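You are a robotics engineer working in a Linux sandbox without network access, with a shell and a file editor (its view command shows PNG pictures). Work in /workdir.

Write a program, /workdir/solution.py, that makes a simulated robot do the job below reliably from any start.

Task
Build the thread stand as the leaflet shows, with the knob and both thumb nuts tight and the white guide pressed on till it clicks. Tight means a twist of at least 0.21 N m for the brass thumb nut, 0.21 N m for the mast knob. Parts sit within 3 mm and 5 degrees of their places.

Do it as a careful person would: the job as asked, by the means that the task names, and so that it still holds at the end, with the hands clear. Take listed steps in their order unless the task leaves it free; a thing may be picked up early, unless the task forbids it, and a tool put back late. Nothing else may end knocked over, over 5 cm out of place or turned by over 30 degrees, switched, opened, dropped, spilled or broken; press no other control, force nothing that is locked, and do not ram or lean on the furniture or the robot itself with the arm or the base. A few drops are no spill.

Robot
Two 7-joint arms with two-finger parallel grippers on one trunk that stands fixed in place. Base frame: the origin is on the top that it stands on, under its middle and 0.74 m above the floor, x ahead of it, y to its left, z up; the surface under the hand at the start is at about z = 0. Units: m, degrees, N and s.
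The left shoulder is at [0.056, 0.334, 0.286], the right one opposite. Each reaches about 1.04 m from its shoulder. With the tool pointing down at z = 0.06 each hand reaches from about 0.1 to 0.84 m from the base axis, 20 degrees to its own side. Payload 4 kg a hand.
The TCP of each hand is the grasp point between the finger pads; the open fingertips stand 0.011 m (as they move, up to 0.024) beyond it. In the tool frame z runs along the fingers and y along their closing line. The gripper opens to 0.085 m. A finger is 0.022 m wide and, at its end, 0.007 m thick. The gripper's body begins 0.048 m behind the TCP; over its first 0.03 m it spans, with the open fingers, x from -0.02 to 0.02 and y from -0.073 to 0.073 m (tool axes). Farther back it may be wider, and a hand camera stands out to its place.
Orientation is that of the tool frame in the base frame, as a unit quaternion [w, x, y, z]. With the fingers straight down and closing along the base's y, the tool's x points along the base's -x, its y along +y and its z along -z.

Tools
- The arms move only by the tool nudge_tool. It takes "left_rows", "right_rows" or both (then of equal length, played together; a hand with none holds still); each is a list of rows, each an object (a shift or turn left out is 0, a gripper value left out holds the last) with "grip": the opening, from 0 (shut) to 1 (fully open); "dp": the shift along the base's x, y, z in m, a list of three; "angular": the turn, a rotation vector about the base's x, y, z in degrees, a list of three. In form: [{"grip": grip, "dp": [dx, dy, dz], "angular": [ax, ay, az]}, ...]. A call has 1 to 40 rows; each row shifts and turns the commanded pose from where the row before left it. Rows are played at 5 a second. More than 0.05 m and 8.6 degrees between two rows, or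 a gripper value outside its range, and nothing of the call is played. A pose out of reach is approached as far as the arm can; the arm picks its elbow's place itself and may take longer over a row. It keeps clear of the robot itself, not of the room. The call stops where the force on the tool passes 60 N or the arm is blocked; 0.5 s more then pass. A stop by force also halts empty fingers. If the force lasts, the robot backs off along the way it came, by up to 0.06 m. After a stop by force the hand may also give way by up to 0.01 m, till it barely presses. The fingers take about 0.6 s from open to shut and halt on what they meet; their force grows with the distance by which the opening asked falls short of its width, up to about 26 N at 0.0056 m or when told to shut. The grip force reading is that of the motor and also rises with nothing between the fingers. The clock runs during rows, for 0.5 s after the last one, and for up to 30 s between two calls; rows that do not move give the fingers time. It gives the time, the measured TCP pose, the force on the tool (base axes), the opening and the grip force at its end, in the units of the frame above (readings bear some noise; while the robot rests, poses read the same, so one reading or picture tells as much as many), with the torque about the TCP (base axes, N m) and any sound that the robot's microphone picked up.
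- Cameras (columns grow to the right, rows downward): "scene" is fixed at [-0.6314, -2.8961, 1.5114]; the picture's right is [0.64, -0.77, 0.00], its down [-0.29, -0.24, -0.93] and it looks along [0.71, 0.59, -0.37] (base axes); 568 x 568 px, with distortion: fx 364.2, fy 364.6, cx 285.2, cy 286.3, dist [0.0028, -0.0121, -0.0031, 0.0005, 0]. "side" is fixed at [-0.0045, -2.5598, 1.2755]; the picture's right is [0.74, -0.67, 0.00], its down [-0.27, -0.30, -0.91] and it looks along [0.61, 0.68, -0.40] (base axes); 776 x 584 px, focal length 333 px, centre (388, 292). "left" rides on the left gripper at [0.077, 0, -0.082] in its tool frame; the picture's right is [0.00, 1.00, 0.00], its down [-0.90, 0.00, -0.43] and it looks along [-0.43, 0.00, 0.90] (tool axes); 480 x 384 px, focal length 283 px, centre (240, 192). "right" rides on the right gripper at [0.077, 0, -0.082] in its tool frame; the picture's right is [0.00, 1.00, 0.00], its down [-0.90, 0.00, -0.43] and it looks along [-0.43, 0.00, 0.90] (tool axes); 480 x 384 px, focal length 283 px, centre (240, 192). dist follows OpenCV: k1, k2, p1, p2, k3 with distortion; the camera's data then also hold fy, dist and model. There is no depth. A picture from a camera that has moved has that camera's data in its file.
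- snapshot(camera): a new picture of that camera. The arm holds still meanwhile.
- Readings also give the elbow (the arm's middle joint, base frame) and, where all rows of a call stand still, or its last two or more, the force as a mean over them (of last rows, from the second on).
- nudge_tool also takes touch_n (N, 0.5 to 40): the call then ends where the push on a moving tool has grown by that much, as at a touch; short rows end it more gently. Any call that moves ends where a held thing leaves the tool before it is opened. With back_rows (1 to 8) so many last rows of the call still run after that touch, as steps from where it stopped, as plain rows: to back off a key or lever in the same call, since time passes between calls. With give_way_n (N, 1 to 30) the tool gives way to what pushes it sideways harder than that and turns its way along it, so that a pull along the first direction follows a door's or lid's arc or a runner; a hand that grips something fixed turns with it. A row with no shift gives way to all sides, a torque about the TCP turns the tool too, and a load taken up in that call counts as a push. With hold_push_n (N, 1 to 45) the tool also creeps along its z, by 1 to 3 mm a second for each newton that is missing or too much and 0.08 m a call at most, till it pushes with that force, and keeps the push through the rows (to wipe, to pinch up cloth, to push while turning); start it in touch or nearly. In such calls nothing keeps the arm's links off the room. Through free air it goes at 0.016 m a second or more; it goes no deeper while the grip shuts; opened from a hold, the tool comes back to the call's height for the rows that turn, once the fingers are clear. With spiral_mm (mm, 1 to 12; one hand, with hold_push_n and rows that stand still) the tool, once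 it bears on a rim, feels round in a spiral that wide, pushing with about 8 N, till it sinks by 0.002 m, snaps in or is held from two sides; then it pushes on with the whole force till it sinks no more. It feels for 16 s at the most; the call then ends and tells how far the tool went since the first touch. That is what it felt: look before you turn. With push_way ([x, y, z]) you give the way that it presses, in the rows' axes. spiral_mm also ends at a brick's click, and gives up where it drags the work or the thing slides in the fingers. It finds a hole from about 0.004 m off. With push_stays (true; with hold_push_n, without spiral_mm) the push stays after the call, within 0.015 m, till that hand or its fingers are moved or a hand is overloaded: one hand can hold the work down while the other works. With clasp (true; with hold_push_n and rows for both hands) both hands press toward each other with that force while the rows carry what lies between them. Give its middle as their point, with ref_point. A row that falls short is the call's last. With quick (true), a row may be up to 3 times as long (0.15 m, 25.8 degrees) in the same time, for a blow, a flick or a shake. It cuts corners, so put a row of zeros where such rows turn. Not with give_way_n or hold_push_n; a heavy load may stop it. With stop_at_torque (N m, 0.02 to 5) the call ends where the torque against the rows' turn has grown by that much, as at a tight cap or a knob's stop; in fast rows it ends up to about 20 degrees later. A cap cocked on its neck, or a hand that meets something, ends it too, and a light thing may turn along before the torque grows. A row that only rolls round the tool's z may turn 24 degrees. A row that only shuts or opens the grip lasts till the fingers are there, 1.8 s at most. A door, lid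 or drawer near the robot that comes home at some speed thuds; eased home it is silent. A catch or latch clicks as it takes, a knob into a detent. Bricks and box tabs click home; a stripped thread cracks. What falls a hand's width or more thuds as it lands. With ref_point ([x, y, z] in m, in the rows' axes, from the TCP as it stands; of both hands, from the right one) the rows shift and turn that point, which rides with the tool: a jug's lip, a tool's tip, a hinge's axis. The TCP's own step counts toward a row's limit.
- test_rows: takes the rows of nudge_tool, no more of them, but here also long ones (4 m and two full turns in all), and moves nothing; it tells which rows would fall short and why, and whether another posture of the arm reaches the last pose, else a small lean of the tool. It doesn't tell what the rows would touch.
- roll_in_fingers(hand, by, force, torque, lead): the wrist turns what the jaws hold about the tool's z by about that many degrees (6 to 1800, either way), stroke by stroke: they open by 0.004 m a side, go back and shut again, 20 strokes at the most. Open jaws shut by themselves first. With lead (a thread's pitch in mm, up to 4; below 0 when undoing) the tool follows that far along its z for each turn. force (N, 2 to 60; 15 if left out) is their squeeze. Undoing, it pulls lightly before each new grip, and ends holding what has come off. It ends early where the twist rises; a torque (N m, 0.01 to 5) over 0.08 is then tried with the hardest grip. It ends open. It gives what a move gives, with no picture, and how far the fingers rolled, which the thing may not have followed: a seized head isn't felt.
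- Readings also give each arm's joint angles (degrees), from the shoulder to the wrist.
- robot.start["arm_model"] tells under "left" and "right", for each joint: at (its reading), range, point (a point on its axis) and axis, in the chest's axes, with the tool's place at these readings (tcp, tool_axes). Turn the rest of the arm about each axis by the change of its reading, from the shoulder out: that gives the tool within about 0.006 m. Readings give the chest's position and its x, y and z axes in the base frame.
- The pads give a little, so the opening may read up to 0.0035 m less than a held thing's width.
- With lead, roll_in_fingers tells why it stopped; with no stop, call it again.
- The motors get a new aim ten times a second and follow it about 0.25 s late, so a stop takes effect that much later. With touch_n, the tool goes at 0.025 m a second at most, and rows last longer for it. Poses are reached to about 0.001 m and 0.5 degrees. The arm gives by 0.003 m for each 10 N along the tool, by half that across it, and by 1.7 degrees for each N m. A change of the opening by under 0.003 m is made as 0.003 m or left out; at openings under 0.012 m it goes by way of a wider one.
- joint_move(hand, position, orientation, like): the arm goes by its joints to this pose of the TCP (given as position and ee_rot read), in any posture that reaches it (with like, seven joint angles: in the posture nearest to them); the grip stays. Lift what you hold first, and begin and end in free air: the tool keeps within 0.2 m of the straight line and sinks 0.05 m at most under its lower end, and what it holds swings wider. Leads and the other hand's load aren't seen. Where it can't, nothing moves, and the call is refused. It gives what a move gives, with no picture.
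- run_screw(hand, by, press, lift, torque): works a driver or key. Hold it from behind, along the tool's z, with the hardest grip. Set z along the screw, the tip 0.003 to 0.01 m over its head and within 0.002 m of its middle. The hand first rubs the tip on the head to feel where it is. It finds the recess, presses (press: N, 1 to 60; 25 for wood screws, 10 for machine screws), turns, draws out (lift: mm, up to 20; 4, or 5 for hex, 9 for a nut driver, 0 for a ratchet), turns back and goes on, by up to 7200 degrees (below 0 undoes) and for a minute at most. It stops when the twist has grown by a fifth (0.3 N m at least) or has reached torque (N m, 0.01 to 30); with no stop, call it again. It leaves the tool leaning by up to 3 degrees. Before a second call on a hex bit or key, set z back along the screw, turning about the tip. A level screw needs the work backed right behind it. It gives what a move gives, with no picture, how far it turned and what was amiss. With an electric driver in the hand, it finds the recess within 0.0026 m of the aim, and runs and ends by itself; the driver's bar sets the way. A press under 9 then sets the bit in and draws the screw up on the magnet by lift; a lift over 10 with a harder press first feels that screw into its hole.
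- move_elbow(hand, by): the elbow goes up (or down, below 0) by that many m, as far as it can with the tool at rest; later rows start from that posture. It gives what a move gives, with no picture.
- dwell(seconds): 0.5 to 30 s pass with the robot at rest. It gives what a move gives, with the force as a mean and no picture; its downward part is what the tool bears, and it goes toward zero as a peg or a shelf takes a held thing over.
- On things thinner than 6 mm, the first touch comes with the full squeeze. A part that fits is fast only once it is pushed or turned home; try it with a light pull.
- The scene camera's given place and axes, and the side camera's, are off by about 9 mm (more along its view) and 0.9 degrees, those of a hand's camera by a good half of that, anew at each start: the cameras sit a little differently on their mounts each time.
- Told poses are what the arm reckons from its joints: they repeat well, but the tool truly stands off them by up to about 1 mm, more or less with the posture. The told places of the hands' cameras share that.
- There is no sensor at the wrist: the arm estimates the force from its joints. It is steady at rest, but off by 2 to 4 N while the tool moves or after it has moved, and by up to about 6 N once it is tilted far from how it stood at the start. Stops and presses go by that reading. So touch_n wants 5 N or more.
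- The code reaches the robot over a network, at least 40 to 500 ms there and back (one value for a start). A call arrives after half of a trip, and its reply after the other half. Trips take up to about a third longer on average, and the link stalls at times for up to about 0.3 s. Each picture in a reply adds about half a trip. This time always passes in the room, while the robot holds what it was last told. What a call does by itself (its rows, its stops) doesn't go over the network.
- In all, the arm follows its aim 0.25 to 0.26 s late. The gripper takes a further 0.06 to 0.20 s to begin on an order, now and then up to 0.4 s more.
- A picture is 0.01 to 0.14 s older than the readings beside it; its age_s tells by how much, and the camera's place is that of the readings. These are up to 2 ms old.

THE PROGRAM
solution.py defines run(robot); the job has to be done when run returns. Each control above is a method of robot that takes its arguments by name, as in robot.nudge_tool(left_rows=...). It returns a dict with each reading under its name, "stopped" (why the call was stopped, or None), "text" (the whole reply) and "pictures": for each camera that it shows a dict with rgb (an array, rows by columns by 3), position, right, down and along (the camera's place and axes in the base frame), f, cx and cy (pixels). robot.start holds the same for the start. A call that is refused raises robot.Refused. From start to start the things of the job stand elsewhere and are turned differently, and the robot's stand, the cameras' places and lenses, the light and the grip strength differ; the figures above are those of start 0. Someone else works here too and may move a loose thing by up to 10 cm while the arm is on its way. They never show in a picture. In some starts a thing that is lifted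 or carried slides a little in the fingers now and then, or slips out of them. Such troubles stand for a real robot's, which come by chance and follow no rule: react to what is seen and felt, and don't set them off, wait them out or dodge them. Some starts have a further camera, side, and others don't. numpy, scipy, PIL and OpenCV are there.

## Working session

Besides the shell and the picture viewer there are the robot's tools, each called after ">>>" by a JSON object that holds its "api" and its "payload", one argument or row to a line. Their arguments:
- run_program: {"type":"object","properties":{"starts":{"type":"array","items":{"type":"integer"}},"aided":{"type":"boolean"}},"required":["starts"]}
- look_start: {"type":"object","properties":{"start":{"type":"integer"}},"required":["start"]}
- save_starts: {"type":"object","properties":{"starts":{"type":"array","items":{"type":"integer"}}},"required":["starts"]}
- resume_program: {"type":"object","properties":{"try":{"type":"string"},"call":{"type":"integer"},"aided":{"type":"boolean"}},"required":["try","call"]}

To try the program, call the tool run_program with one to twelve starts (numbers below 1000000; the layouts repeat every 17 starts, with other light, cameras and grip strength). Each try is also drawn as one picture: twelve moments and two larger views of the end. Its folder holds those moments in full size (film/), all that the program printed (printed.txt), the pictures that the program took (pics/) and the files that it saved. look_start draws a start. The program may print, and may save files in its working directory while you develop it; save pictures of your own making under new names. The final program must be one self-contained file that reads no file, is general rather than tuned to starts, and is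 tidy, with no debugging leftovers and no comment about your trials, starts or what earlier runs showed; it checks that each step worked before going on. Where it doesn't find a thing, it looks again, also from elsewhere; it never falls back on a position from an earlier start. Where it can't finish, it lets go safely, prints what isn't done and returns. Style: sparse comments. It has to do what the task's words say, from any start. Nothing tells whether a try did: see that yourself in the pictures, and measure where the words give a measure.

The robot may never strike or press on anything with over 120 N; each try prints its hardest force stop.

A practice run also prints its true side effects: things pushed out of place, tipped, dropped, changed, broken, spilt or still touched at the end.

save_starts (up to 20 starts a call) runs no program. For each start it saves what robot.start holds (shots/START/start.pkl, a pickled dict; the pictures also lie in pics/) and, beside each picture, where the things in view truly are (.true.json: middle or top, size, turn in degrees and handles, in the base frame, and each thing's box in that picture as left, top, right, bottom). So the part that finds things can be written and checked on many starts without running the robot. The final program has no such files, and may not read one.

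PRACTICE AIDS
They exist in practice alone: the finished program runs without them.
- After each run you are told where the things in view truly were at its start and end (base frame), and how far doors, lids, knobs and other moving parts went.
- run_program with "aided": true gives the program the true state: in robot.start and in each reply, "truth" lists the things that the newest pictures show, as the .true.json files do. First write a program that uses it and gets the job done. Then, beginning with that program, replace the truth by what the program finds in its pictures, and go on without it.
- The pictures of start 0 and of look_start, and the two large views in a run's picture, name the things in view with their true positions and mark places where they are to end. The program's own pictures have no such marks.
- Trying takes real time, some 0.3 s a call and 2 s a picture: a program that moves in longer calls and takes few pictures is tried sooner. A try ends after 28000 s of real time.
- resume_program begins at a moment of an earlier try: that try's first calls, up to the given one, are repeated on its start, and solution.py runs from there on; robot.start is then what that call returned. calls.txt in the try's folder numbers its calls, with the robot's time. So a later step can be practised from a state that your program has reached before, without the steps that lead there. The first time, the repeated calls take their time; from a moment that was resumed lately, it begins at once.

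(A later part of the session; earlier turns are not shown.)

>>> {"api": "run_program", "payload": {
  "starts": [81,85,88,89,90,91,92,93,94,95,96,97]
}}

```text
start 81: the program ran to its end; ended at 1111 s after 454 calls; force stops 0; side effects: none; picture: runs/029_start81/film.png
truly, at the start (base frame, m): cone holder middle [0.173, -0.009, 0.036], turned -155.0 degrees; cork pad middle [0.358, -0.095, 0.014], turned -167.0 degrees; tension disc middle [0.387, 0.03, 0.021], turned 45.0 degrees; tension disc middle [0.343, -0.013, 0.021], turned 45.0 degrees; purple yarn cone middle [0.054, -0.12, 0.023], turned -61.0 degrees; cork pad middle [0.666, 0.529, 0.013], turned 49.0 degrees; tension disc middle [0.606, 0.25, 0.021], turned 45.0 degrees; cone holder middle [0.73, 0.17, 0.032], turned -120.0 degrees; tension disc middle [0.65, 0.293, 0.021], turned 45.0 degrees; tension spring middle [0.691, 0.334, 0.028], turned 45.0 degrees; green mast middle [0.308, -0.159, 0.075], turned 45.0 degrees; orange yarn cone middle [0.737, 0.443, 0.065], turned -179.0 degrees; silver mast middle [0.795, 0.329, 0.079], turned 45.0 degrees; guide arm middle [0.56, 0.076, 0.022], turned 45.0 degrees; mast knob middle [0.555, 0.315, 0.021], turned 45.0 degrees; brass thumb nut middle [0.226, -0.103, 0.016], turned 107.0 degrees
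truly, at the end (base frame, m): cone holder middle [0.405, 0.14, 0.06], turned -143.0 degrees; cork pad middle [0.405, 0.139, 0.028], turned 158.0 degrees; tension disc middle [0.464, 0.08, 0.04], turned 57.0 degrees; purple yarn cone middle [0.406, 0.14, 0.089], turned -37.0 degrees; cork pad middle [0.498, 0.232, 0.028], turned 32.0 degrees; tension disc middle [0.558, 0.172, 0.04], turned 3.0 degrees; green mast middle [0.451, 0.186, 0.092], turned 134.0 degrees; orange yarn cone middle [0.499, 0.232, 0.089], turned 171.0 degrees; silver mast middle [0.451, 0.186, 0.206], turned 45.0 degrees; guide arm middle [0.451, 0.185, 0.262], turned 45.0 degrees; china guide middle [0.511, 0.126, 0.045], turned -40.0 degrees; mast knob middle [0.451, 0.186, 0.279], turned 17.0 degrees; brass thumb nut middle [0.464, 0.08, 0.067], turned 123.0 degrees; brass thumb nut middle [0.558, 0.173, 0.067], turned -88.0 degrees; thread stand leaflet middle [0.269, 0.295, 0.133], turned 43.0 degrees
[452] The thread stand is built.

start 85: the program ran to its end; ended at 1077 s after 437 calls; force stops 0; side effects: none; picture: runs/029_start85/film.png
truly, at the start (base frame, m): cone holder middle [0.194, -0.181, 0.027], turned -156.0 degrees; cork pad middle [0.433, -0.107, 0.014], turned 45.0 degrees; tension disc middle [0.422, -0.005, 0.021], turned 45.0 degrees; tension disc middle [0.378, -0.049, 0.021], turned 45.0 degrees; purple yarn cone middle [0.228, -0.095, 0.065], turned -38.0 degrees; tension spring middle [0.337, -0.09, 0.028], turned 45.0 degrees; cork pad middle [0.809, 0.401, 0.013], turned 61.0 degrees; tension disc middle [0.641, 0.214, 0.021], turned 45.0 degrees; cone holder middle [0.725, 0.427, 0.036], turned -26.0 degrees; tension disc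 middle [0.685, 0.258, 0.021], turned 45.0 degrees; tension spring middle [0.726, 0.299, 0.028], turned 45.0 degrees; green mast middle [0.343, -0.194, 0.075], turned 45.0 degrees; orange yarn cone middle [0.706, 0.033, 0.056], turned -78.0 degrees; silver mast middle [0.831, 0.293, 0.079], turned 45.0 degrees; guide arm middle [0.595, 0.041, 0.022], turned 45.0 degrees; china guide middle [0.358, 0.01, 0.018], turned 122.0 degrees
truly, at the end (base frame, m): cone holder middle [0.44, 0.103, 0.06], turned -95.0 degrees; cork pad middle [0.44, 0.103, 0.028], turned 64.0 degrees; tension disc middle [0.499, 0.044, 0.04], turned 14.0 degrees; purple yarn cone middle [0.441, 0.103, 0.089], turned 11.0 degrees; cork pad middle [0.534, 0.197, 0.028], turned 45.0 degrees; tension disc middle [0.593, 0.137, 0.04], turned 20.0 degrees; green mast middle [0.486, 0.15, 0.092], turned 135.0 degrees; orange yarn cone middle [0.534, 0.197, 0.089], turned -28.0 degrees; silver mast middle [0.486, 0.15, 0.206], turned -44.0 degrees; guide arm middle [0.486, 0.149, 0.262], turned 45.0 degrees; china guide middle [0.546, 0.09, 0.045], turned -31.0 degrees; mast knob middle [0.486, 0.15, 0.279], turned -158.0 degrees; brass thumb nut middle [0.499, 0.044, 0.067], turned -67.0 degrees; brass thumb nut middle [0.593, 0.137, 0.067], turned 37.0 degrees
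truly, parts that move: brown carton back bottom flap turns from 90 (shut) to 0 (open) degrees: 0 at the start, 0 to 0 on the way, 0 at the end; brown carton left bottom flap turns from 90 (shut) to 0 (open) degrees: 0 at the start, 0 to 0 on the way, 0 at the end
[435] The thread stand is built.

start 88: the program ran to its end; ended at 1261 s after 471 calls; force stops 0; side effects: none; picture: runs/029_start88/film.png
truly, at the start (base frame, m): cone holder middle [0.131, -0.158, 0.027], turned -18.0 degrees; cork pad middle [0.426, -0.179, 0.014], turned -89.0 degrees; tension disc middle [0.387, -0.04, 0.021], turned 45.0 degrees; tension disc middle [0.343, -0.084, 0.021], turned 45.0 degrees; purple yarn cone middle [0.25, -0.005, 0.065], turned 73.0 degrees; tension spring middle [0.302, -0.125, 0.028], turned 45.0 degrees; cork pad middle [0.709, 0.168, 0.014], turned 45.0 degrees; tension disc middle [0.606, 0.179, 0.021], turned 45.0 degrees; cone holder middle [0.706, 0.381, 0.036], turned -84.0 degrees; tension disc middle [0.65, 0.223, 0.021], turned 45.0 degrees; tension spring middle [0.691, 0.264, 0.028], turned 45.0 degrees; green mast middle [0.308, -0.23, 0.075], turned 45.0 degrees; orange yarn cone middle [0.845, 0.152, 0.056], turned -70.0 degrees; silver mast middle [0.795, 0.258, 0.079], turned 45.0 degrees; guide arm middle [0.56, 0.006, 0.022], turned 45.0 degrees; china guide middle [0.496, -0.076, 0.018], turned -64.0 degrees
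truly, at the end (base frame, m): cone holder middle [0.405, 0.068, 0.06], turned 2.0 degrees; cork pad middle [0.405, 0.067, 0.028], turned -39.0 degrees; tension disc middle [0.464, 0.008, 0.04], turned 69.0 degrees; purple yarn cone middle [0.405, 0.068, 0.089], turned 34.0 degrees; tension disc middle [0.557, 0.101, 0.04], turned 24.0 degrees; green mast middle [0.451, 0.114, 0.092], turned 134.0 degrees; orange yarn cone middle [0.498, 0.161, 0.089], turned -101.0 degrees; silver mast middle [0.451, 0.114, 0.206], turned 46.0 degrees; guide arm middle [0.451, 0.114, 0.262], turned 45.0 degrees; china guide middle [0.511, 0.055, 0.045], turned 141.0 degrees; mast knob middle [0.451, 0.114, 0.279], turned 30.0 degrees; brass thumb nut middle [0.464, 0.008, 0.067], turned 48.0 degrees; brass thumb nut middle [0.557, 0.101, 0.067], turned -114.0 degrees; thread stand leaflet middle [0.295, 0.263, 0.133], turned 44.0 degrees
truly, parts that move: brown carton back bottom flap turns from 90 (shut) to 0 (open) degrees: 0 at the start, 0 to 0 on the way, 0 at the end; brown carton left bottom flap turns from 90 (shut) to 0 (open) degrees: 0 at the start, 0 to 0 on the way, 0 at the end
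[332] the purple yarn cone is not where it was
[469] The thread stand is built.

start 89: the program ran to its end; ended at 1050 s after 435 calls; force stops 0; side effects: none; picture: runs/029_start89/film.png
truly, at the start (base frame, m): cone holder middle [0.197, -0.153, 0.031], turned 167.0 degrees; purple yarn cone middle [0.228, -0.046, 0.065], turned -148.0 degrees; cork pad middle [0.65, 0.028, 0.005], turned 10.0 degrees; tension disc middle [0.606, 0.25, 0.021], turned 45.0 degrees; cone holder middle [0.628, 0.454, 0.036], turned 80.0 degrees; tension disc middle [0.65, 0.293, 0.021], turned 45.0 degrees; tension spring middle [0.691, 0.334, 0.028], turned 45.0 degrees; green mast middle [0.308, -0.159, 0.075], turned 45.0 degrees; orange yarn cone middle [0.759, 0.441, 0.065], turned 101.0 degrees; silver mast middle [0.795, 0.329, 0.079], turned 45.0 degrees; guide arm middle [0.56, 0.076, 0.022], turned 45.0 degrees; mast knob middle [0.529, 0.328, 0.021], turned -140.0 degrees; thread stand leaflet middle [0.291, 0.325, 0.133], turned 48.0 degrees; thread stand base middle [0.474, 0.163, 0.054], turned 45.0 degrees; thread stand board middle [0.488, 0.148, 0.015], turned 45.0 degrees
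truly, at the end (base frame, m): cone holder middle [0.405, 0.139, 0.06], turned -169.0 degrees; cork pad middle [0.498, 0.232, 0.028], turned -23.0 degrees; tension disc middle [0.465, 0.08, 0.04], turned 65.0 degrees; purple yarn cone middle [0.406, 0.139, 0.089], turned -108.0 degrees; cork pad middle [0.405, 0.139, 0.028], turned 34.0 degrees; cone holder middle [0.498, 0.232, 0.06], turned 48.0 degrees; tension disc middle [0.558, 0.173, 0.04], turned 48.0 degrees; green mast middle [0.451, 0.185, 0.092], turned 134.0 degrees; orange yarn cone middle [0.498, 0.232, 0.089], turned 51.0 degrees; silver mast middle [0.451, 0.185, 0.206], turned 45.0 degrees; guide arm middle [0.451, 0.185, 0.262], turned 45.0 degrees; china guide middle [0.511, 0.126, 0.045], turned -18.0 degrees; mast knob middle [0.451, 0.185, 0.279], turned -167.0 degrees; brass thumb nut middle [0.464, 0.079, 0.067], turned 104.0 degrees; brass thumb nut middle [0.558, 0.173, 0.067], turned 10.0 degrees; thread stand leaflet middle [0.291, 0.325, 0.133], turned 48.0 degrees
truly, parts that move: brown carton back bottom flap turns from 90 (shut) to 0 (open) degrees: 0 at the start, 0 to 0 on the way, 0 at the end; brown carton left bottom flap turns from 90 (shut) to 0 (open) degrees: 0 at the start, 0 to 0 on the way, 0 at the end
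[433] The thread stand is built.

start 90: the program ran to its end; ended at 154 s after 67 calls; force stops 0; side effects: none; picture: runs/029_start90/film.png
truly, at the start (base frame, m): cone holder middle [0.117, -0.227, 0.027], turned -125.0 degrees; cork pad middle [0.239, 0.018, 0.014], turned 59.0 degrees; tension disc middle [0.351, -0.005, 0.021], turned 45.0 degrees; tension disc middle [0.308, -0.049, 0.021], turned 45.0 degrees; purple yarn cone middle [0.102, -0.099, 0.065], turned 87.0 degrees; tension spring middle [0.267, -0.09, 0.028], turned 45.0 degrees; cork pad middle [0.833, 0.332, 0.01], turned 164.0 degrees; tension disc middle [0.571, 0.214, 0.021], turned 45.0 degrees; cone holder middle [0.79, 0.163, 0.027], turned 10.0 degrees; tension disc middle [0.614, 0.258, 0.021], turned 45.0 degrees; tension spring middle [0.655, 0.299, 0.028], turned 45.0 degrees; green mast middle [0.272, -0.194, 0.075], turned 45.0 degrees; orange yarn cone middle [0.693, 0.106, 0.056], turned -59.0 degrees; silver mast middle [0.76, 0.293, 0.079], turned 45.0 degrees; guide arm middle [0.525, 0.041, 0.022], turned 45.0 degrees; china guide middle [0.305, 0.137, 0.018], turned 158.0 degrees
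truly, at the end (base frame, m): cone holder middle [0.117, -0.227, 0.027], turned -125.0 degrees; cork pad middle [0.239, 0.018, 0.014], turned 59.0 degrees; tension disc middle [0.351, -0.005, 0.021], turned 45.0 degrees; tension disc middle [0.308, -0.049, 0.021], turned 45.0 degrees; purple yarn cone middle [0.102, -0.099, 0.065], turned 87.0 degrees; tension spring middle [0.267, -0.09, 0.028], turned 45.0 degrees; cork pad middle [0.833, 0.332, 0.01], turned 164.0 degrees; tension disc middle [0.571, 0.214, 0.021], turned 45.0 degrees; cone holder middle [0.79, 0.163, 0.027], turned 10.0 degrees; tension disc middle [0.614, 0.258, 0.021], turned 45.0 degrees; green mast middle [0.272, -0.194, 0.075], turned 45.0 degrees; orange yarn cone middle [0.693, 0.106, 0.056], turned -59.0 degrees; silver mast middle [0.76, 0.293, 0.079], turned 45.0 degrees; guide arm middle [0.525, 0.041, 0.022], turned 45.0 degrees; china guide middle [0.305, 0.137, 0.018], turned 158.0 degrees; mast knob middle [0.496, 0.274, 0.021], turned -134.0 degrees
[65] Stopped: the left camera does not make out the base. Not done: china guide, tension disc, tension disc, tension disc, tension disc, tension spring, tension spring, brass thu

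start 91: the program ran to its end; ended at 1193 s after 498 calls; force stops 0; side effects: none; picture: runs/029_start91/film.png
truly, at the start (base frame, m): cone holder middle [0.158, -0.186, 0.031], turned 143.0 degrees; cork pad middle [0.395, -0.175, 0.014], turned -167.0 degrees; tension disc middle [0.387, -0.04, 0.021], turned 45.0 degrees; tension disc middle [0.343, -0.084, 0.021], turned 45.0 degrees; purple yarn cone middle [0.215, -0.049, 0.065], turned 113.0 degrees; tension spring middle [0.302, -0.125, 0.028], turned 45.0 degrees; cork pad middle [0.702, 0.008, 0.005], turned -82.0 degrees; tension disc middle [0.606, 0.179, 0.021], turned 45.0 degrees; cone holder middle [0.877, 0.241, 0.031], turned 169.0 degrees; tension disc middle [0.65, 0.223, 0.021], turned 45.0 degrees; tension spring middle [0.691, 0.264, 0.028], turned 45.0 degrees; green mast middle [0.308, -0.23, 0.075], turned 45.0 degrees; orange yarn cone middle [0.626, 0.369, 0.065], turned -174.0 degrees; silver mast middle [0.795, 0.258, 0.079], turned 45.0 degrees; guide arm middle [0.56, 0.006, 0.022], turned 45.0 degrees; china guide middle [0.463, -0.111, 0.018], turned -177.0 degrees
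truly, at the end (base frame, m): cone holder middle [0.404, 0.068, 0.06], turned -143.0 degrees; tension disc middle [0.464, 0.008, 0.04], turned 78.0 degrees; purple yarn cone middle [0.405, 0.067, 0.089], turned 73.0 degrees; cork pad middle [0.498, 0.161, 0.028], turned -43.0 degrees; tension disc middle [0.557, 0.102, 0.035], turned 32.0 degrees; tension disc middle [0.557, 0.101, 0.04], turned 38.0 degrees; green mast middle [0.451, 0.114, 0.092], turned 43.0 degrees; orange yarn cone middle [0.498, 0.161, 0.089], turned 177.0 degrees; silver mast middle [0.451, 0.114, 0.206], turned 45.0 degrees; guide arm middle [0.451, 0.114, 0.262], turned 45.0 degrees; china guide middle [0.51, 0.055, 0.045], turned 163.0 degrees; mast knob middle [0.451, 0.114, 0.279], turned 31.0 degrees; brass thumb nut middle [0.464, 0.008, 0.067], turned -139.0 degrees; brass thumb nut middle [0.557, 0.102, 0.067], turned -30.0 degrees; thread stand leaflet middle [0.303, 0.276, 0.133], turned 45.0 degrees
truly, parts that move: brown carton back bottom flap turns from 90 (shut) to 0 (open) degrees: 0 at the start, 0 to 0 on the way, 0 at the end; brown carton left bottom flap turns from 90 (shut) to 0 (open) degrees: 0 at the start, 0 to 0 on the way, 0 at the end
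[80] the tension disc did not come up
[338] the cone holder did not come up
[383] the left hand fell short: stopped in row 5 (left hand): the held thing left the tool; the commanded pose is no
[496] The thread stand is built.

start 92: the program ran to its end; ended at 5926 s after 2074 calls; force stops 0; side effects: none; picture: runs/029_start92/film.png
truly, at the start (base frame, m): cork pad middle [0.352, -0.147, 0.014], turned -85.0 degrees; purple yarn cone middle [0.154, -0.189, 0.061], turned -55.0 degrees; cork pad middle [0.742, 0.131, 0.005], turned -102.0 degrees; tension disc middle [0.571, 0.214, 0.021], turned 45.0 degrees; cone holder middle [0.768, 0.405, 0.027], turned -62.0 degrees; tension disc middle [0.614, 0.258, 0.021], turned 45.0 degrees; tension spring middle [0.655, 0.299, 0.028], turned 45.0 degrees; green mast middle [0.272, -0.194, 0.075], turned 45.0 degrees; orange yarn cone middle [0.641, 0.508, 0.061], turned -83.0 degrees; silver mast middle [0.76, 0.293, 0.079], turned 45.0 degrees; guide arm middle [0.525, 0.041, 0.022], turned 45.0 degrees; mast knob middle [0.52, 0.279, 0.021], turned 45.0 degrees; brass thumb nut middle [0.568, 0.357, 0.016], turned -118.0 degrees; thread stand leaflet middle [0.311, 0.338, 0.133], turned 44.0 degrees; thread stand base middle [0.438, 0.127, 0.054], turned 45.0 degrees; thread stand board middle [0.453, 0.113, 0.015], turned 45.0 degrees
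truly, at the end (base frame, m): cork pad middle [0.37, 0.103, 0.028], turned -25.0 degrees; tension disc middle [0.429, 0.045, 0.035], turned 35.0 degrees; tension disc middle [0.43, 0.044, 0.04], turned 67.0 degrees; purple yarn cone middle [0.371, 0.104, 0.089], turned 25.0 degrees; tension spring middle [0.43, 0.045, 0.051], turned 14.0 degrees; cork pad middle [0.463, 0.197, 0.028], turned -55.0 degrees; tension disc middle [0.522, 0.138, 0.04], turned 25.0 degrees; green mast middle [0.399, 0.011, 0.074], turned 45.0 degrees; orange yarn cone middle [0.463, 0.197, 0.089], turned -177.0 degrees; silver mast middle [0.761, 0.294, 0.079], turned 45.0 degrees; guide arm middle [0.525, 0.041, 0.022], turned 45.0 degrees; china guide middle [0.476, 0.091, 0.045], turned -17.0 degrees; brass thumb nut middle [0.429, 0.045, 0.067], turned -36.0 degrees; brass thumb nut middle [0.522, 0.138, 0.067], turned -150.0 degrees; thread stand leaflet middle [0.311, 0.338, 0.133], turned 44.0 degrees
truly, parts that move: brown carton back bottom flap turns from 90 (shut) to 0 (open) degrees: 0 at the start, 0 to 0 on the way, 0 at the end; brown carton left bottom flap turns from 90 (shut) to 0 (open) degrees: 0 at the start, 0 to 0 on the way, 0 at the end
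[211] the brass thumb nut slipped out
[354] the green mast slipped out
[515] the green mast is not to be found
[686] the green mast is not to be found
[847] the green mast is not to be found
[1006] the green mast is not to be found
[1160] the green mast is not to be found
[1307] the green mast is not to be found
[1459] the green mast is not to be found
[1620] the green mast is not to be found
[1781] the green mast is not to be found
[1924] the green mast is not to be found
[2069] the green mast is not to be found
[2072] Stopped: the green mast could not be fitted. Not done: green mast, silver mast, guide arm, mast knob

start 93: the program ran to its end; ended at 1185 s after 429 calls; force stops 0; side effects: none; picture: runs/029_start93/film.png
truly, at the start (base frame, m): cork pad middle [0.404, -0.183, 0.014], turned 111.0 degrees; tension disc middle [0.387, -0.04, 0.021], turned 45.0 degrees; tension disc middle [0.343, -0.084, 0.021], turned 45.0 degrees; purple yarn cone middle [0.129, -0.209, 0.056], turned -39.0 degrees; tension spring middle [0.302, -0.125, 0.028], turned 45.0 degrees; cork pad middle [0.599, 0.282, 0.014], turned 42.0 degrees; tension disc middle [0.606, 0.179, 0.021], turned 45.0 degrees; cone holder middle [0.564, 0.376, 0.032], turned -60.0 degrees; tension disc middle [0.65, 0.223, 0.021], turned 45.0 degrees; tension spring middle [0.691, 0.264, 0.028], turned 45.0 degrees; green mast middle [0.308, -0.23, 0.075], turned 45.0 degrees; orange yarn cone middle [0.634, 0.455, 0.061], turned -70.0 degrees; silver mast middle [0.795, 0.258, 0.079], turned 45.0 degrees; guide arm middle [0.56, 0.006, 0.022], turned 45.0 degrees; china guide middle [0.458, -0.074, 0.018], turned 171.0 degrees; mast knob middle [0.518, 0.241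, 0.021], turned 85.0 degrees
truly, at the end (base frame, m): cork pad middle [0.405, 0.069, 0.028], turned 111.0 degrees; tension disc middle [0.464, 0.009, 0.04], turned 16.0 degrees; purple yarn cone middle [0.406, 0.069, 0.089], turned -39.0 degrees; tension disc middle [0.558, 0.102, 0.04], turned 34.0 degrees; green mast middle [0.452, 0.115, 0.092], turned 132.0 degrees; orange yarn cone middle [0.499, 0.161, 0.089], turned -114.0 degrees; silver mast middle [0.452, 0.115, 0.206], turned 45.0 degrees; guide arm middle [0.452, 0.115, 0.262], turned 45.0 degrees; china guide middle [0.511, 0.056, 0.045], turned -53.0 degrees; mast knob middle [0.452, 0.115, 0.279], turned 122.0 degrees; brass thumb nut middle [0.558, 0.102, 0.067], turned 17.0 degrees; brass thumb nut middle [0.464, 0.009, 0.067], turned 65.0 degrees
truly, parts that move: brown carton back bottom flap turns from 90 (shut) to 0 (open) degrees: 0 at the start, 0 to 0 on the way, 0 at the end; brown carton left bottom flap turns from 90 (shut) to 0 (open) degrees: 0 at the start, 0 to 0 on the way, 0 at the end
[209] the brass thumb nut slipped out
[427] The thread stand is built.

start 94: the program ran to its end; ended at 1146 s after 487 calls; force stops 0; side effects: none; picture: runs/029_start94/film.png
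truly, at the start (base frame, m): cone holder middle [0.392, -0.081, 0.036], turned -164.0 degrees; cork pad middle [0.201, -0.189, 0.005], turned -159.0 degrees; purple yarn cone middle [0.15, -0.034, 0.065], turned -133.0 degrees; tension disc middle [0.606, 0.25, 0.021], turned 45.0 degrees; cone holder middle [0.691, 0.257, 0.036], turned 129.0 degrees; tension disc middle [0.65, 0.293, 0.021], turned 45.0 degrees; tension spring middle [0.691, 0.334, 0.028], turned 45.0 degrees; green mast middle [0.308, -0.159, 0.075], turned 45.0 degrees; orange yarn cone middle [0.504, 0.506, 0.056], turned 52.0 degrees; silver mast middle [0.795, 0.329, 0.079], turned 45.0 degrees; guide arm middle [0.56, 0.076, 0.022], turned 45.0 degrees; mast knob middle [0.547, 0.337, 0.021], turned -75.0 degrees; brass thumb nut middle [0.872, 0.354, 0.007], turned 103.0 degrees; thread stand leaflet middle [0.313, 0.329, 0.133], turned 45.0 degrees
truly, at the end (base frame, m): cone holder middle [0.405, 0.139, 0.06], turned -165.0 degrees; cork pad middle [0.497, 0.232, 0.028], turned -52.0 degrees; tension disc middle [0.464, 0.08, 0.04], turned 47.0 degrees; purple yarn cone middle [0.404, 0.139, 0.089], turned 158.0 degrees; cork pad middle [0.404, 0.139, 0.028], turned -56.0 degrees; cone holder middle [0.497, 0.232, 0.06], turned 149.0 degrees; tension disc middle [0.557, 0.172, 0.04], turned 21.0 degrees; green mast middle [0.451, 0.185, 0.092], turned 43.0 degrees; orange yarn cone middle [0.497, 0.232, 0.089], turned 52.0 degrees; silver mast middle [0.451, 0.185, 0.206], turned -44.0 degrees; guide arm middle [0.451, 0.185, 0.262], turned 45.0 degrees; china guide middle [0.51, 0.126, 0.045], turned -47.0 degrees; mast knob middle [0.451, 0.185, 0.279], turned -103.0 degrees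; brass thumb nut middle [0.463, 0.079, 0.067], turned 63.0 degrees; brass thumb nut middle [0.557, 0.172, 0.067], turned 150.0 degrees; thread stand leaflet middle [0.313, 0.329, 0.133], turned 45.0 degrees
truly, parts that move: brown carton back bottom flap turns from 90 (shut) to 0 (open) degrees: 0 at the start, 0 to 0 on the way, 0 at the end; brown carton left bottom flap turns from 90 (shut) to 0 (open) degrees: 0 at the start, 0 to 0 on the way, 0 at the end
[485] The thread stand is built.

start 95: the program ran to its end; ended at 1383 s after 512 calls; force stops 0; side effects: none; picture: runs/029_start95/film.png
truly, at the start (base frame, m): cone holder middle [0.272, -0.067, 0.036], turned -135.0 degrees; cork pad middle [0.39, -0.182, 0.014], turned 18.0 degrees; tension disc middle [0.387, -0.04, 0.021], turned 45.0 degrees; tension disc middle [0.343, -0.084, 0.021], turned 45.0 degrees; purple yarn cone middle [0.172, -0.084, 0.065], turned -98.0 degrees; tension spring middle [0.302, -0.125, 0.028], turned 45.0 degrees; cork pad middle [0.742, 0.064, 0.005], turned 66.0 degrees; tension disc middle [0.606, 0.179, 0.021], turned 45.0 degrees; cone holder middle [0.679, -0.017, 0.027], turned 79.0 degrees; tension disc middle [0.65, 0.223, 0.021], turned 45.0 degrees; tension spring middle [0.691, 0.264, 0.028], turned 45.0 degrees; green mast middle [0.308, -0.23, 0.075], turned 45.0 degrees; orange yarn cone middle [0.588, 0.367, 0.065], turned 27.0 degrees; silver mast middle [0.795, 0.258, 0.079], turned 45.0 degrees; guide arm middle [0.56, 0.006, 0.022], turned 45.0 degrees; china guide middle [0.32, 0.044, 0.018], turned 150.0 degrees
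truly, at the end (base frame, m): cone holder middle [0.405, 0.067, 0.06], turned -147.0 degrees; cork pad middle [0.405, 0.067, 0.028], turned 51.0 degrees; tension disc middle [0.464, 0.009, 0.04], turned 64.0 degrees; purple yarn cone middle [0.405, 0.068, 0.089], turned -67.0 degrees; cork pad middle [0.498, 0.161, 0.028], turned 115.0 degrees; cone holder middle [0.498, 0.162, 0.06], turned 143.0 degrees; tension disc middle [0.557, 0.101, 0.04], turned 18.0 degrees; green mast middle [0.451, 0.115, 0.092], turned 135.0 degrees; orange yarn cone middle [0.498, 0.162, 0.089], turned -138.0 degrees; silver mast middle [0.451, 0.115, 0.206], turned 47.0 degrees; guide arm middle [0.451, 0.115, 0.262], turned 45.0 degrees; china guide middle [0.511, 0.055, 0.045], turned -33.0 degrees; mast knob middle [0.451, 0.115, 0.279], turned 75.0 degrees; brass thumb nut middle [0.464, 0.008, 0.067], turned 65.0 degrees; brass thumb nut middle [0.557, 0.102, 0.067], turned 81.0 degrees
[360] the orange yarn cone does not go on
[364] the left hand fell short: None
[366] the orange yarn cone slipped out
[392] the orange yarn cone slipped out
[510] The thread stand is built.

start 96: the program ran to its end; ended at 1073 s after 420 calls; force stops 0; side effects: none; picture: runs/029_start96/film.png
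truly, at the start (base frame, m): cone holder middle [0.363, -0.215, 0.036], turned 122.0 degrees; cork pad middle [0.282, -0.296, 0.012], turned -137.0 degrees; tension disc middle [0.387, -0.04, 0.021], turned 45.0 degrees; tension disc middle [0.343, -0.084, 0.021], turned 45.0 degrees; purple yarn cone middle [0.154, -0.2, 0.06], turned 56.0 degrees; tension spring middle [0.302, -0.125, 0.028], turned 45.0 degrees; cork pad middle [0.63, -0.049, 0.005], turned 58.0 degrees; tension disc middle [0.606, 0.179, 0.021], turned 45.0 degrees; cone holder middle [0.672, 0.483, 0.027], turned 68.0 degrees; tension disc middle [0.65, 0.223, 0.021], turned 45.0 degrees; tension spring middle [0.691, 0.264, 0.028], turned 45.0 degrees; green mast middle [0.308, -0.23, 0.075], turned 45.0 degrees; orange yarn cone middle [0.766, 0.325, 0.065], turned -76.0 degrees; silver mast middle [0.795, 0.258, 0.079], turned 45.0 degrees; guide arm middle [0.56, 0.006, 0.022], turned 45.0 degrees; china guide middle [0.314, 0.064, 0.018], turned -93.0 degrees
truly, at the end (base frame, m): cork pad middle [0.498, 0.161, 0.028], turned -126.0 degrees; tension disc middle [0.464, 0.008, 0.04], turned 44.0 degrees; purple yarn cone middle [0.406, 0.068, 0.089], turned 138.0 degrees; cork pad middle [0.405, 0.067, 0.028], turned -22.0 degrees; tension disc middle [0.557, 0.101, 0.04], turned 24.0 degrees; green mast middle [0.451, 0.114, 0.092], turned 132.0 degrees; orange yarn cone middle [0.498, 0.161, 0.089], turned -126.0 degrees; silver mast middle [0.451, 0.114, 0.206], turned 45.0 degrees; guide arm middle [0.451, 0.114, 0.262], turned 45.0 degrees; china guide middle [0.511, 0.055, 0.045], turned -73.0 degrees; mast knob middle [0.451, 0.114, 0.279], turned -6.0 degrees; brass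 thumb nut middle [0.557, 0.101, 0.067], turned 170.0 degrees; brass thumb nut middle [0.464, 0.008, 0.067], turned 157.0 degrees; thread stand leaflet middle [0.316, 0.291, 0.133], turned 49.0 degrees
truly, parts that move: brown carton back bottom flap turns from 90 (shut) to 0 (open) degrees: 0 at the start, 0 to 0 on the way, 0 at the end; brown carton left bottom flap turns from 90 (shut) to 0 (open) degrees: 0 at the start, 0 to 0 on the way, 0 at the end
[105] the tension disc slipped out
[418] The thread stand is built.

start 97: the program ran to its end; ended at 892 s after 356 calls; force stops 0; side effects: none; picture: runs/029_start97/film.png
truly, at the start (base frame, m): cone holder middle [0.117, -0.178, 0.019], turned -56.0 degrees; purple yarn cone middle [0.246, 0.0, 0.065], turned 1.0 degrees; cork pad middle [0.741, 0.443, 0.005], turned 0.0 degrees; tension disc middle [0.571, 0.214, 0.021], turned 45.0 degrees; cone holder middle [0.81, 0.276, 0.036], turned 178.0 degrees; tension disc middle [0.614, 0.258, 0.021], turned 45.0 degrees; tension spring middle [0.655, 0.299, 0.028], turned 45.0 degrees; green mast middle [0.272, -0.194, 0.075], turned 45.0 degrees; orange yarn cone middle [0.468, 0.525, 0.056], turned -173.0 degrees; silver mast middle [0.76, 0.293, 0.079], turned 45.0 degrees; guide arm middle [0.525, 0.041, 0.022], turned 45.0 degrees; mast knob middle [0.494, 0.294, 0.021], turned -33.0 degrees; brass thumb nut middle [0.538, -0.054, 0.007], turned 100.0 degrees; thread stand leaflet middle [0.288, 0.308, 0.133], turned 46.0 degrees; thread stand base middle [0.438, 0.127, 0.054], turned 45.0 degrees
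truly, at the end (base frame, m): cone holder middle [0.105, -0.174, 0.015], turned -50.0 degrees; cork pad middle [0.37, 0.104, 0.028], turned -115.0 degrees; tension disc middle [0.429, 0.044, 0.035], turned 33.0 degrees; tension disc middle [0.429, 0.044, 0.04], turned 64.0 degrees; purple yarn cone middle [0.246, 0.0, 0.065], turned 1.0 degrees; tension spring middle [0.428, 0.045, 0.051], turned 53.0 degrees; cork pad middle [0.463, 0.196, 0.028], turned -98.0 degrees; cone holder middle [0.81, 0.276, 0.036], turned 178.0 degrees; tension disc middle [0.523, 0.137, 0.04], turned 17.0 degrees; green mast middle [0.272, -0.194, 0.075], turned 45.0 degrees; orange yarn cone middle [0.468, 0.525, 0.056], turned -173.0 degrees; silver mast middle [0.76, 0.293, 0.079], turned 45.0 degrees; guide arm middle [0.525, 0.041, 0.022], turned 45.0 degrees; china guide middle [0.476, 0.09, 0.045], turned 14.0 degrees; mast knob middle [0.494, 0.294, 0.021], turned -33.0 degrees; brass thumb nut middle [0.522, 0.137, 0.067], turned -113.0 degrees
truly, parts that move: brown carton back bottom flap turns from 90 (shut) to 0 (open) degrees: 0 at the start, 0 to 0 on the way, 0 at the end; brown carton front bottom flap turns from 90 (shut) to 0 (open) degrees: 0 at the start, 0 to 0 on the way, 0 at the end; brown carton left bottom flap turns from 90 (shut) to 0 (open) degrees: 0 at the start, 0 to 0 on the way, 0 at the end
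[286] no free way for the left hand
[292] no free way for the left hand
[298] no free way for the left hand
[304] no free way for the left hand
[310] no free way for the left hand
[316] no free way for the left hand
[322] no free way for the left hand
[328] no free way for the left hand
[334] no free way for the left hand
[340] no free way for the left hand
[346] no free way for the left hand
[352] no free way for the left hand
[354] Stopped: the cone holder could not be fitted. Not done: cone holder, cone holder, purple yarn cone, orange yarn cone, green mast, silver mast, guide arm, mast knob
```

```bash
cd /workdir && wc -l src/* && ls runs | tail -30
```

```text
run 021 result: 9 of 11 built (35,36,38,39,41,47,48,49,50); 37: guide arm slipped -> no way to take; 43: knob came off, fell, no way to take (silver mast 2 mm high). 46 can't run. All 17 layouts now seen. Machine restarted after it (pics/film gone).
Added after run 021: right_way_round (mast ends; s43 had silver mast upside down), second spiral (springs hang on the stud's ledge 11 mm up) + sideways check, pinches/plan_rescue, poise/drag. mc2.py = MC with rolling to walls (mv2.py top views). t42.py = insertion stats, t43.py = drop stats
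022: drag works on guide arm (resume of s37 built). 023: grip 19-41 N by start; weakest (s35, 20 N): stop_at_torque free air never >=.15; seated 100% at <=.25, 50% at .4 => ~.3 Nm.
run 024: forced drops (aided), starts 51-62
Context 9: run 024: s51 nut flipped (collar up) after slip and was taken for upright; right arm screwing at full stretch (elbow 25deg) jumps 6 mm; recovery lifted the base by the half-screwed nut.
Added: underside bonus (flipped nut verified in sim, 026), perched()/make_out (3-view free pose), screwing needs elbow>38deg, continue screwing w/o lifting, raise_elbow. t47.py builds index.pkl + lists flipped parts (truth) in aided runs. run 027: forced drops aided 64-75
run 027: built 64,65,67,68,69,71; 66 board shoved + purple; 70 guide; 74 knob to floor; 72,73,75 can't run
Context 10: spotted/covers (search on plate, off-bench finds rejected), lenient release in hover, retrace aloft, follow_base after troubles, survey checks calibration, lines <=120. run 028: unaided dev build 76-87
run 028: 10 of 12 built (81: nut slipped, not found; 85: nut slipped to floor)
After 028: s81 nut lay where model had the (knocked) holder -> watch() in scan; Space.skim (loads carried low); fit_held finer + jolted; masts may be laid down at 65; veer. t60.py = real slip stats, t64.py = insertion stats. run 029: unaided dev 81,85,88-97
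   109 src/a_head.py
   152 src/b_shapes.py
   120 src/c_parts.py
   231 src/d_view.py
   157 src/e_arm.py
   256 src/f_bench.py
   159 src/g_space.py
   204 src/h_plan.py
   115 src/i_scout.py
   167 src/j_keep.py
   189 src/k_handle.py
   255 src/l_build.py
  2114 total
027_start67
027_start68
027_start69
027_start70
027_start71
027_start74
028_start76
028_start77
028_start78
028_start79
028_start80
028_start81
028_start82
028_start83
028_start84
028_start85
028_start86
028_start87
029_start81
029_start85
029_start88
029_start89
029_start90
029_start91
029_start92
029_start93
029_start94
029_start95
029_start96
029_start97
```

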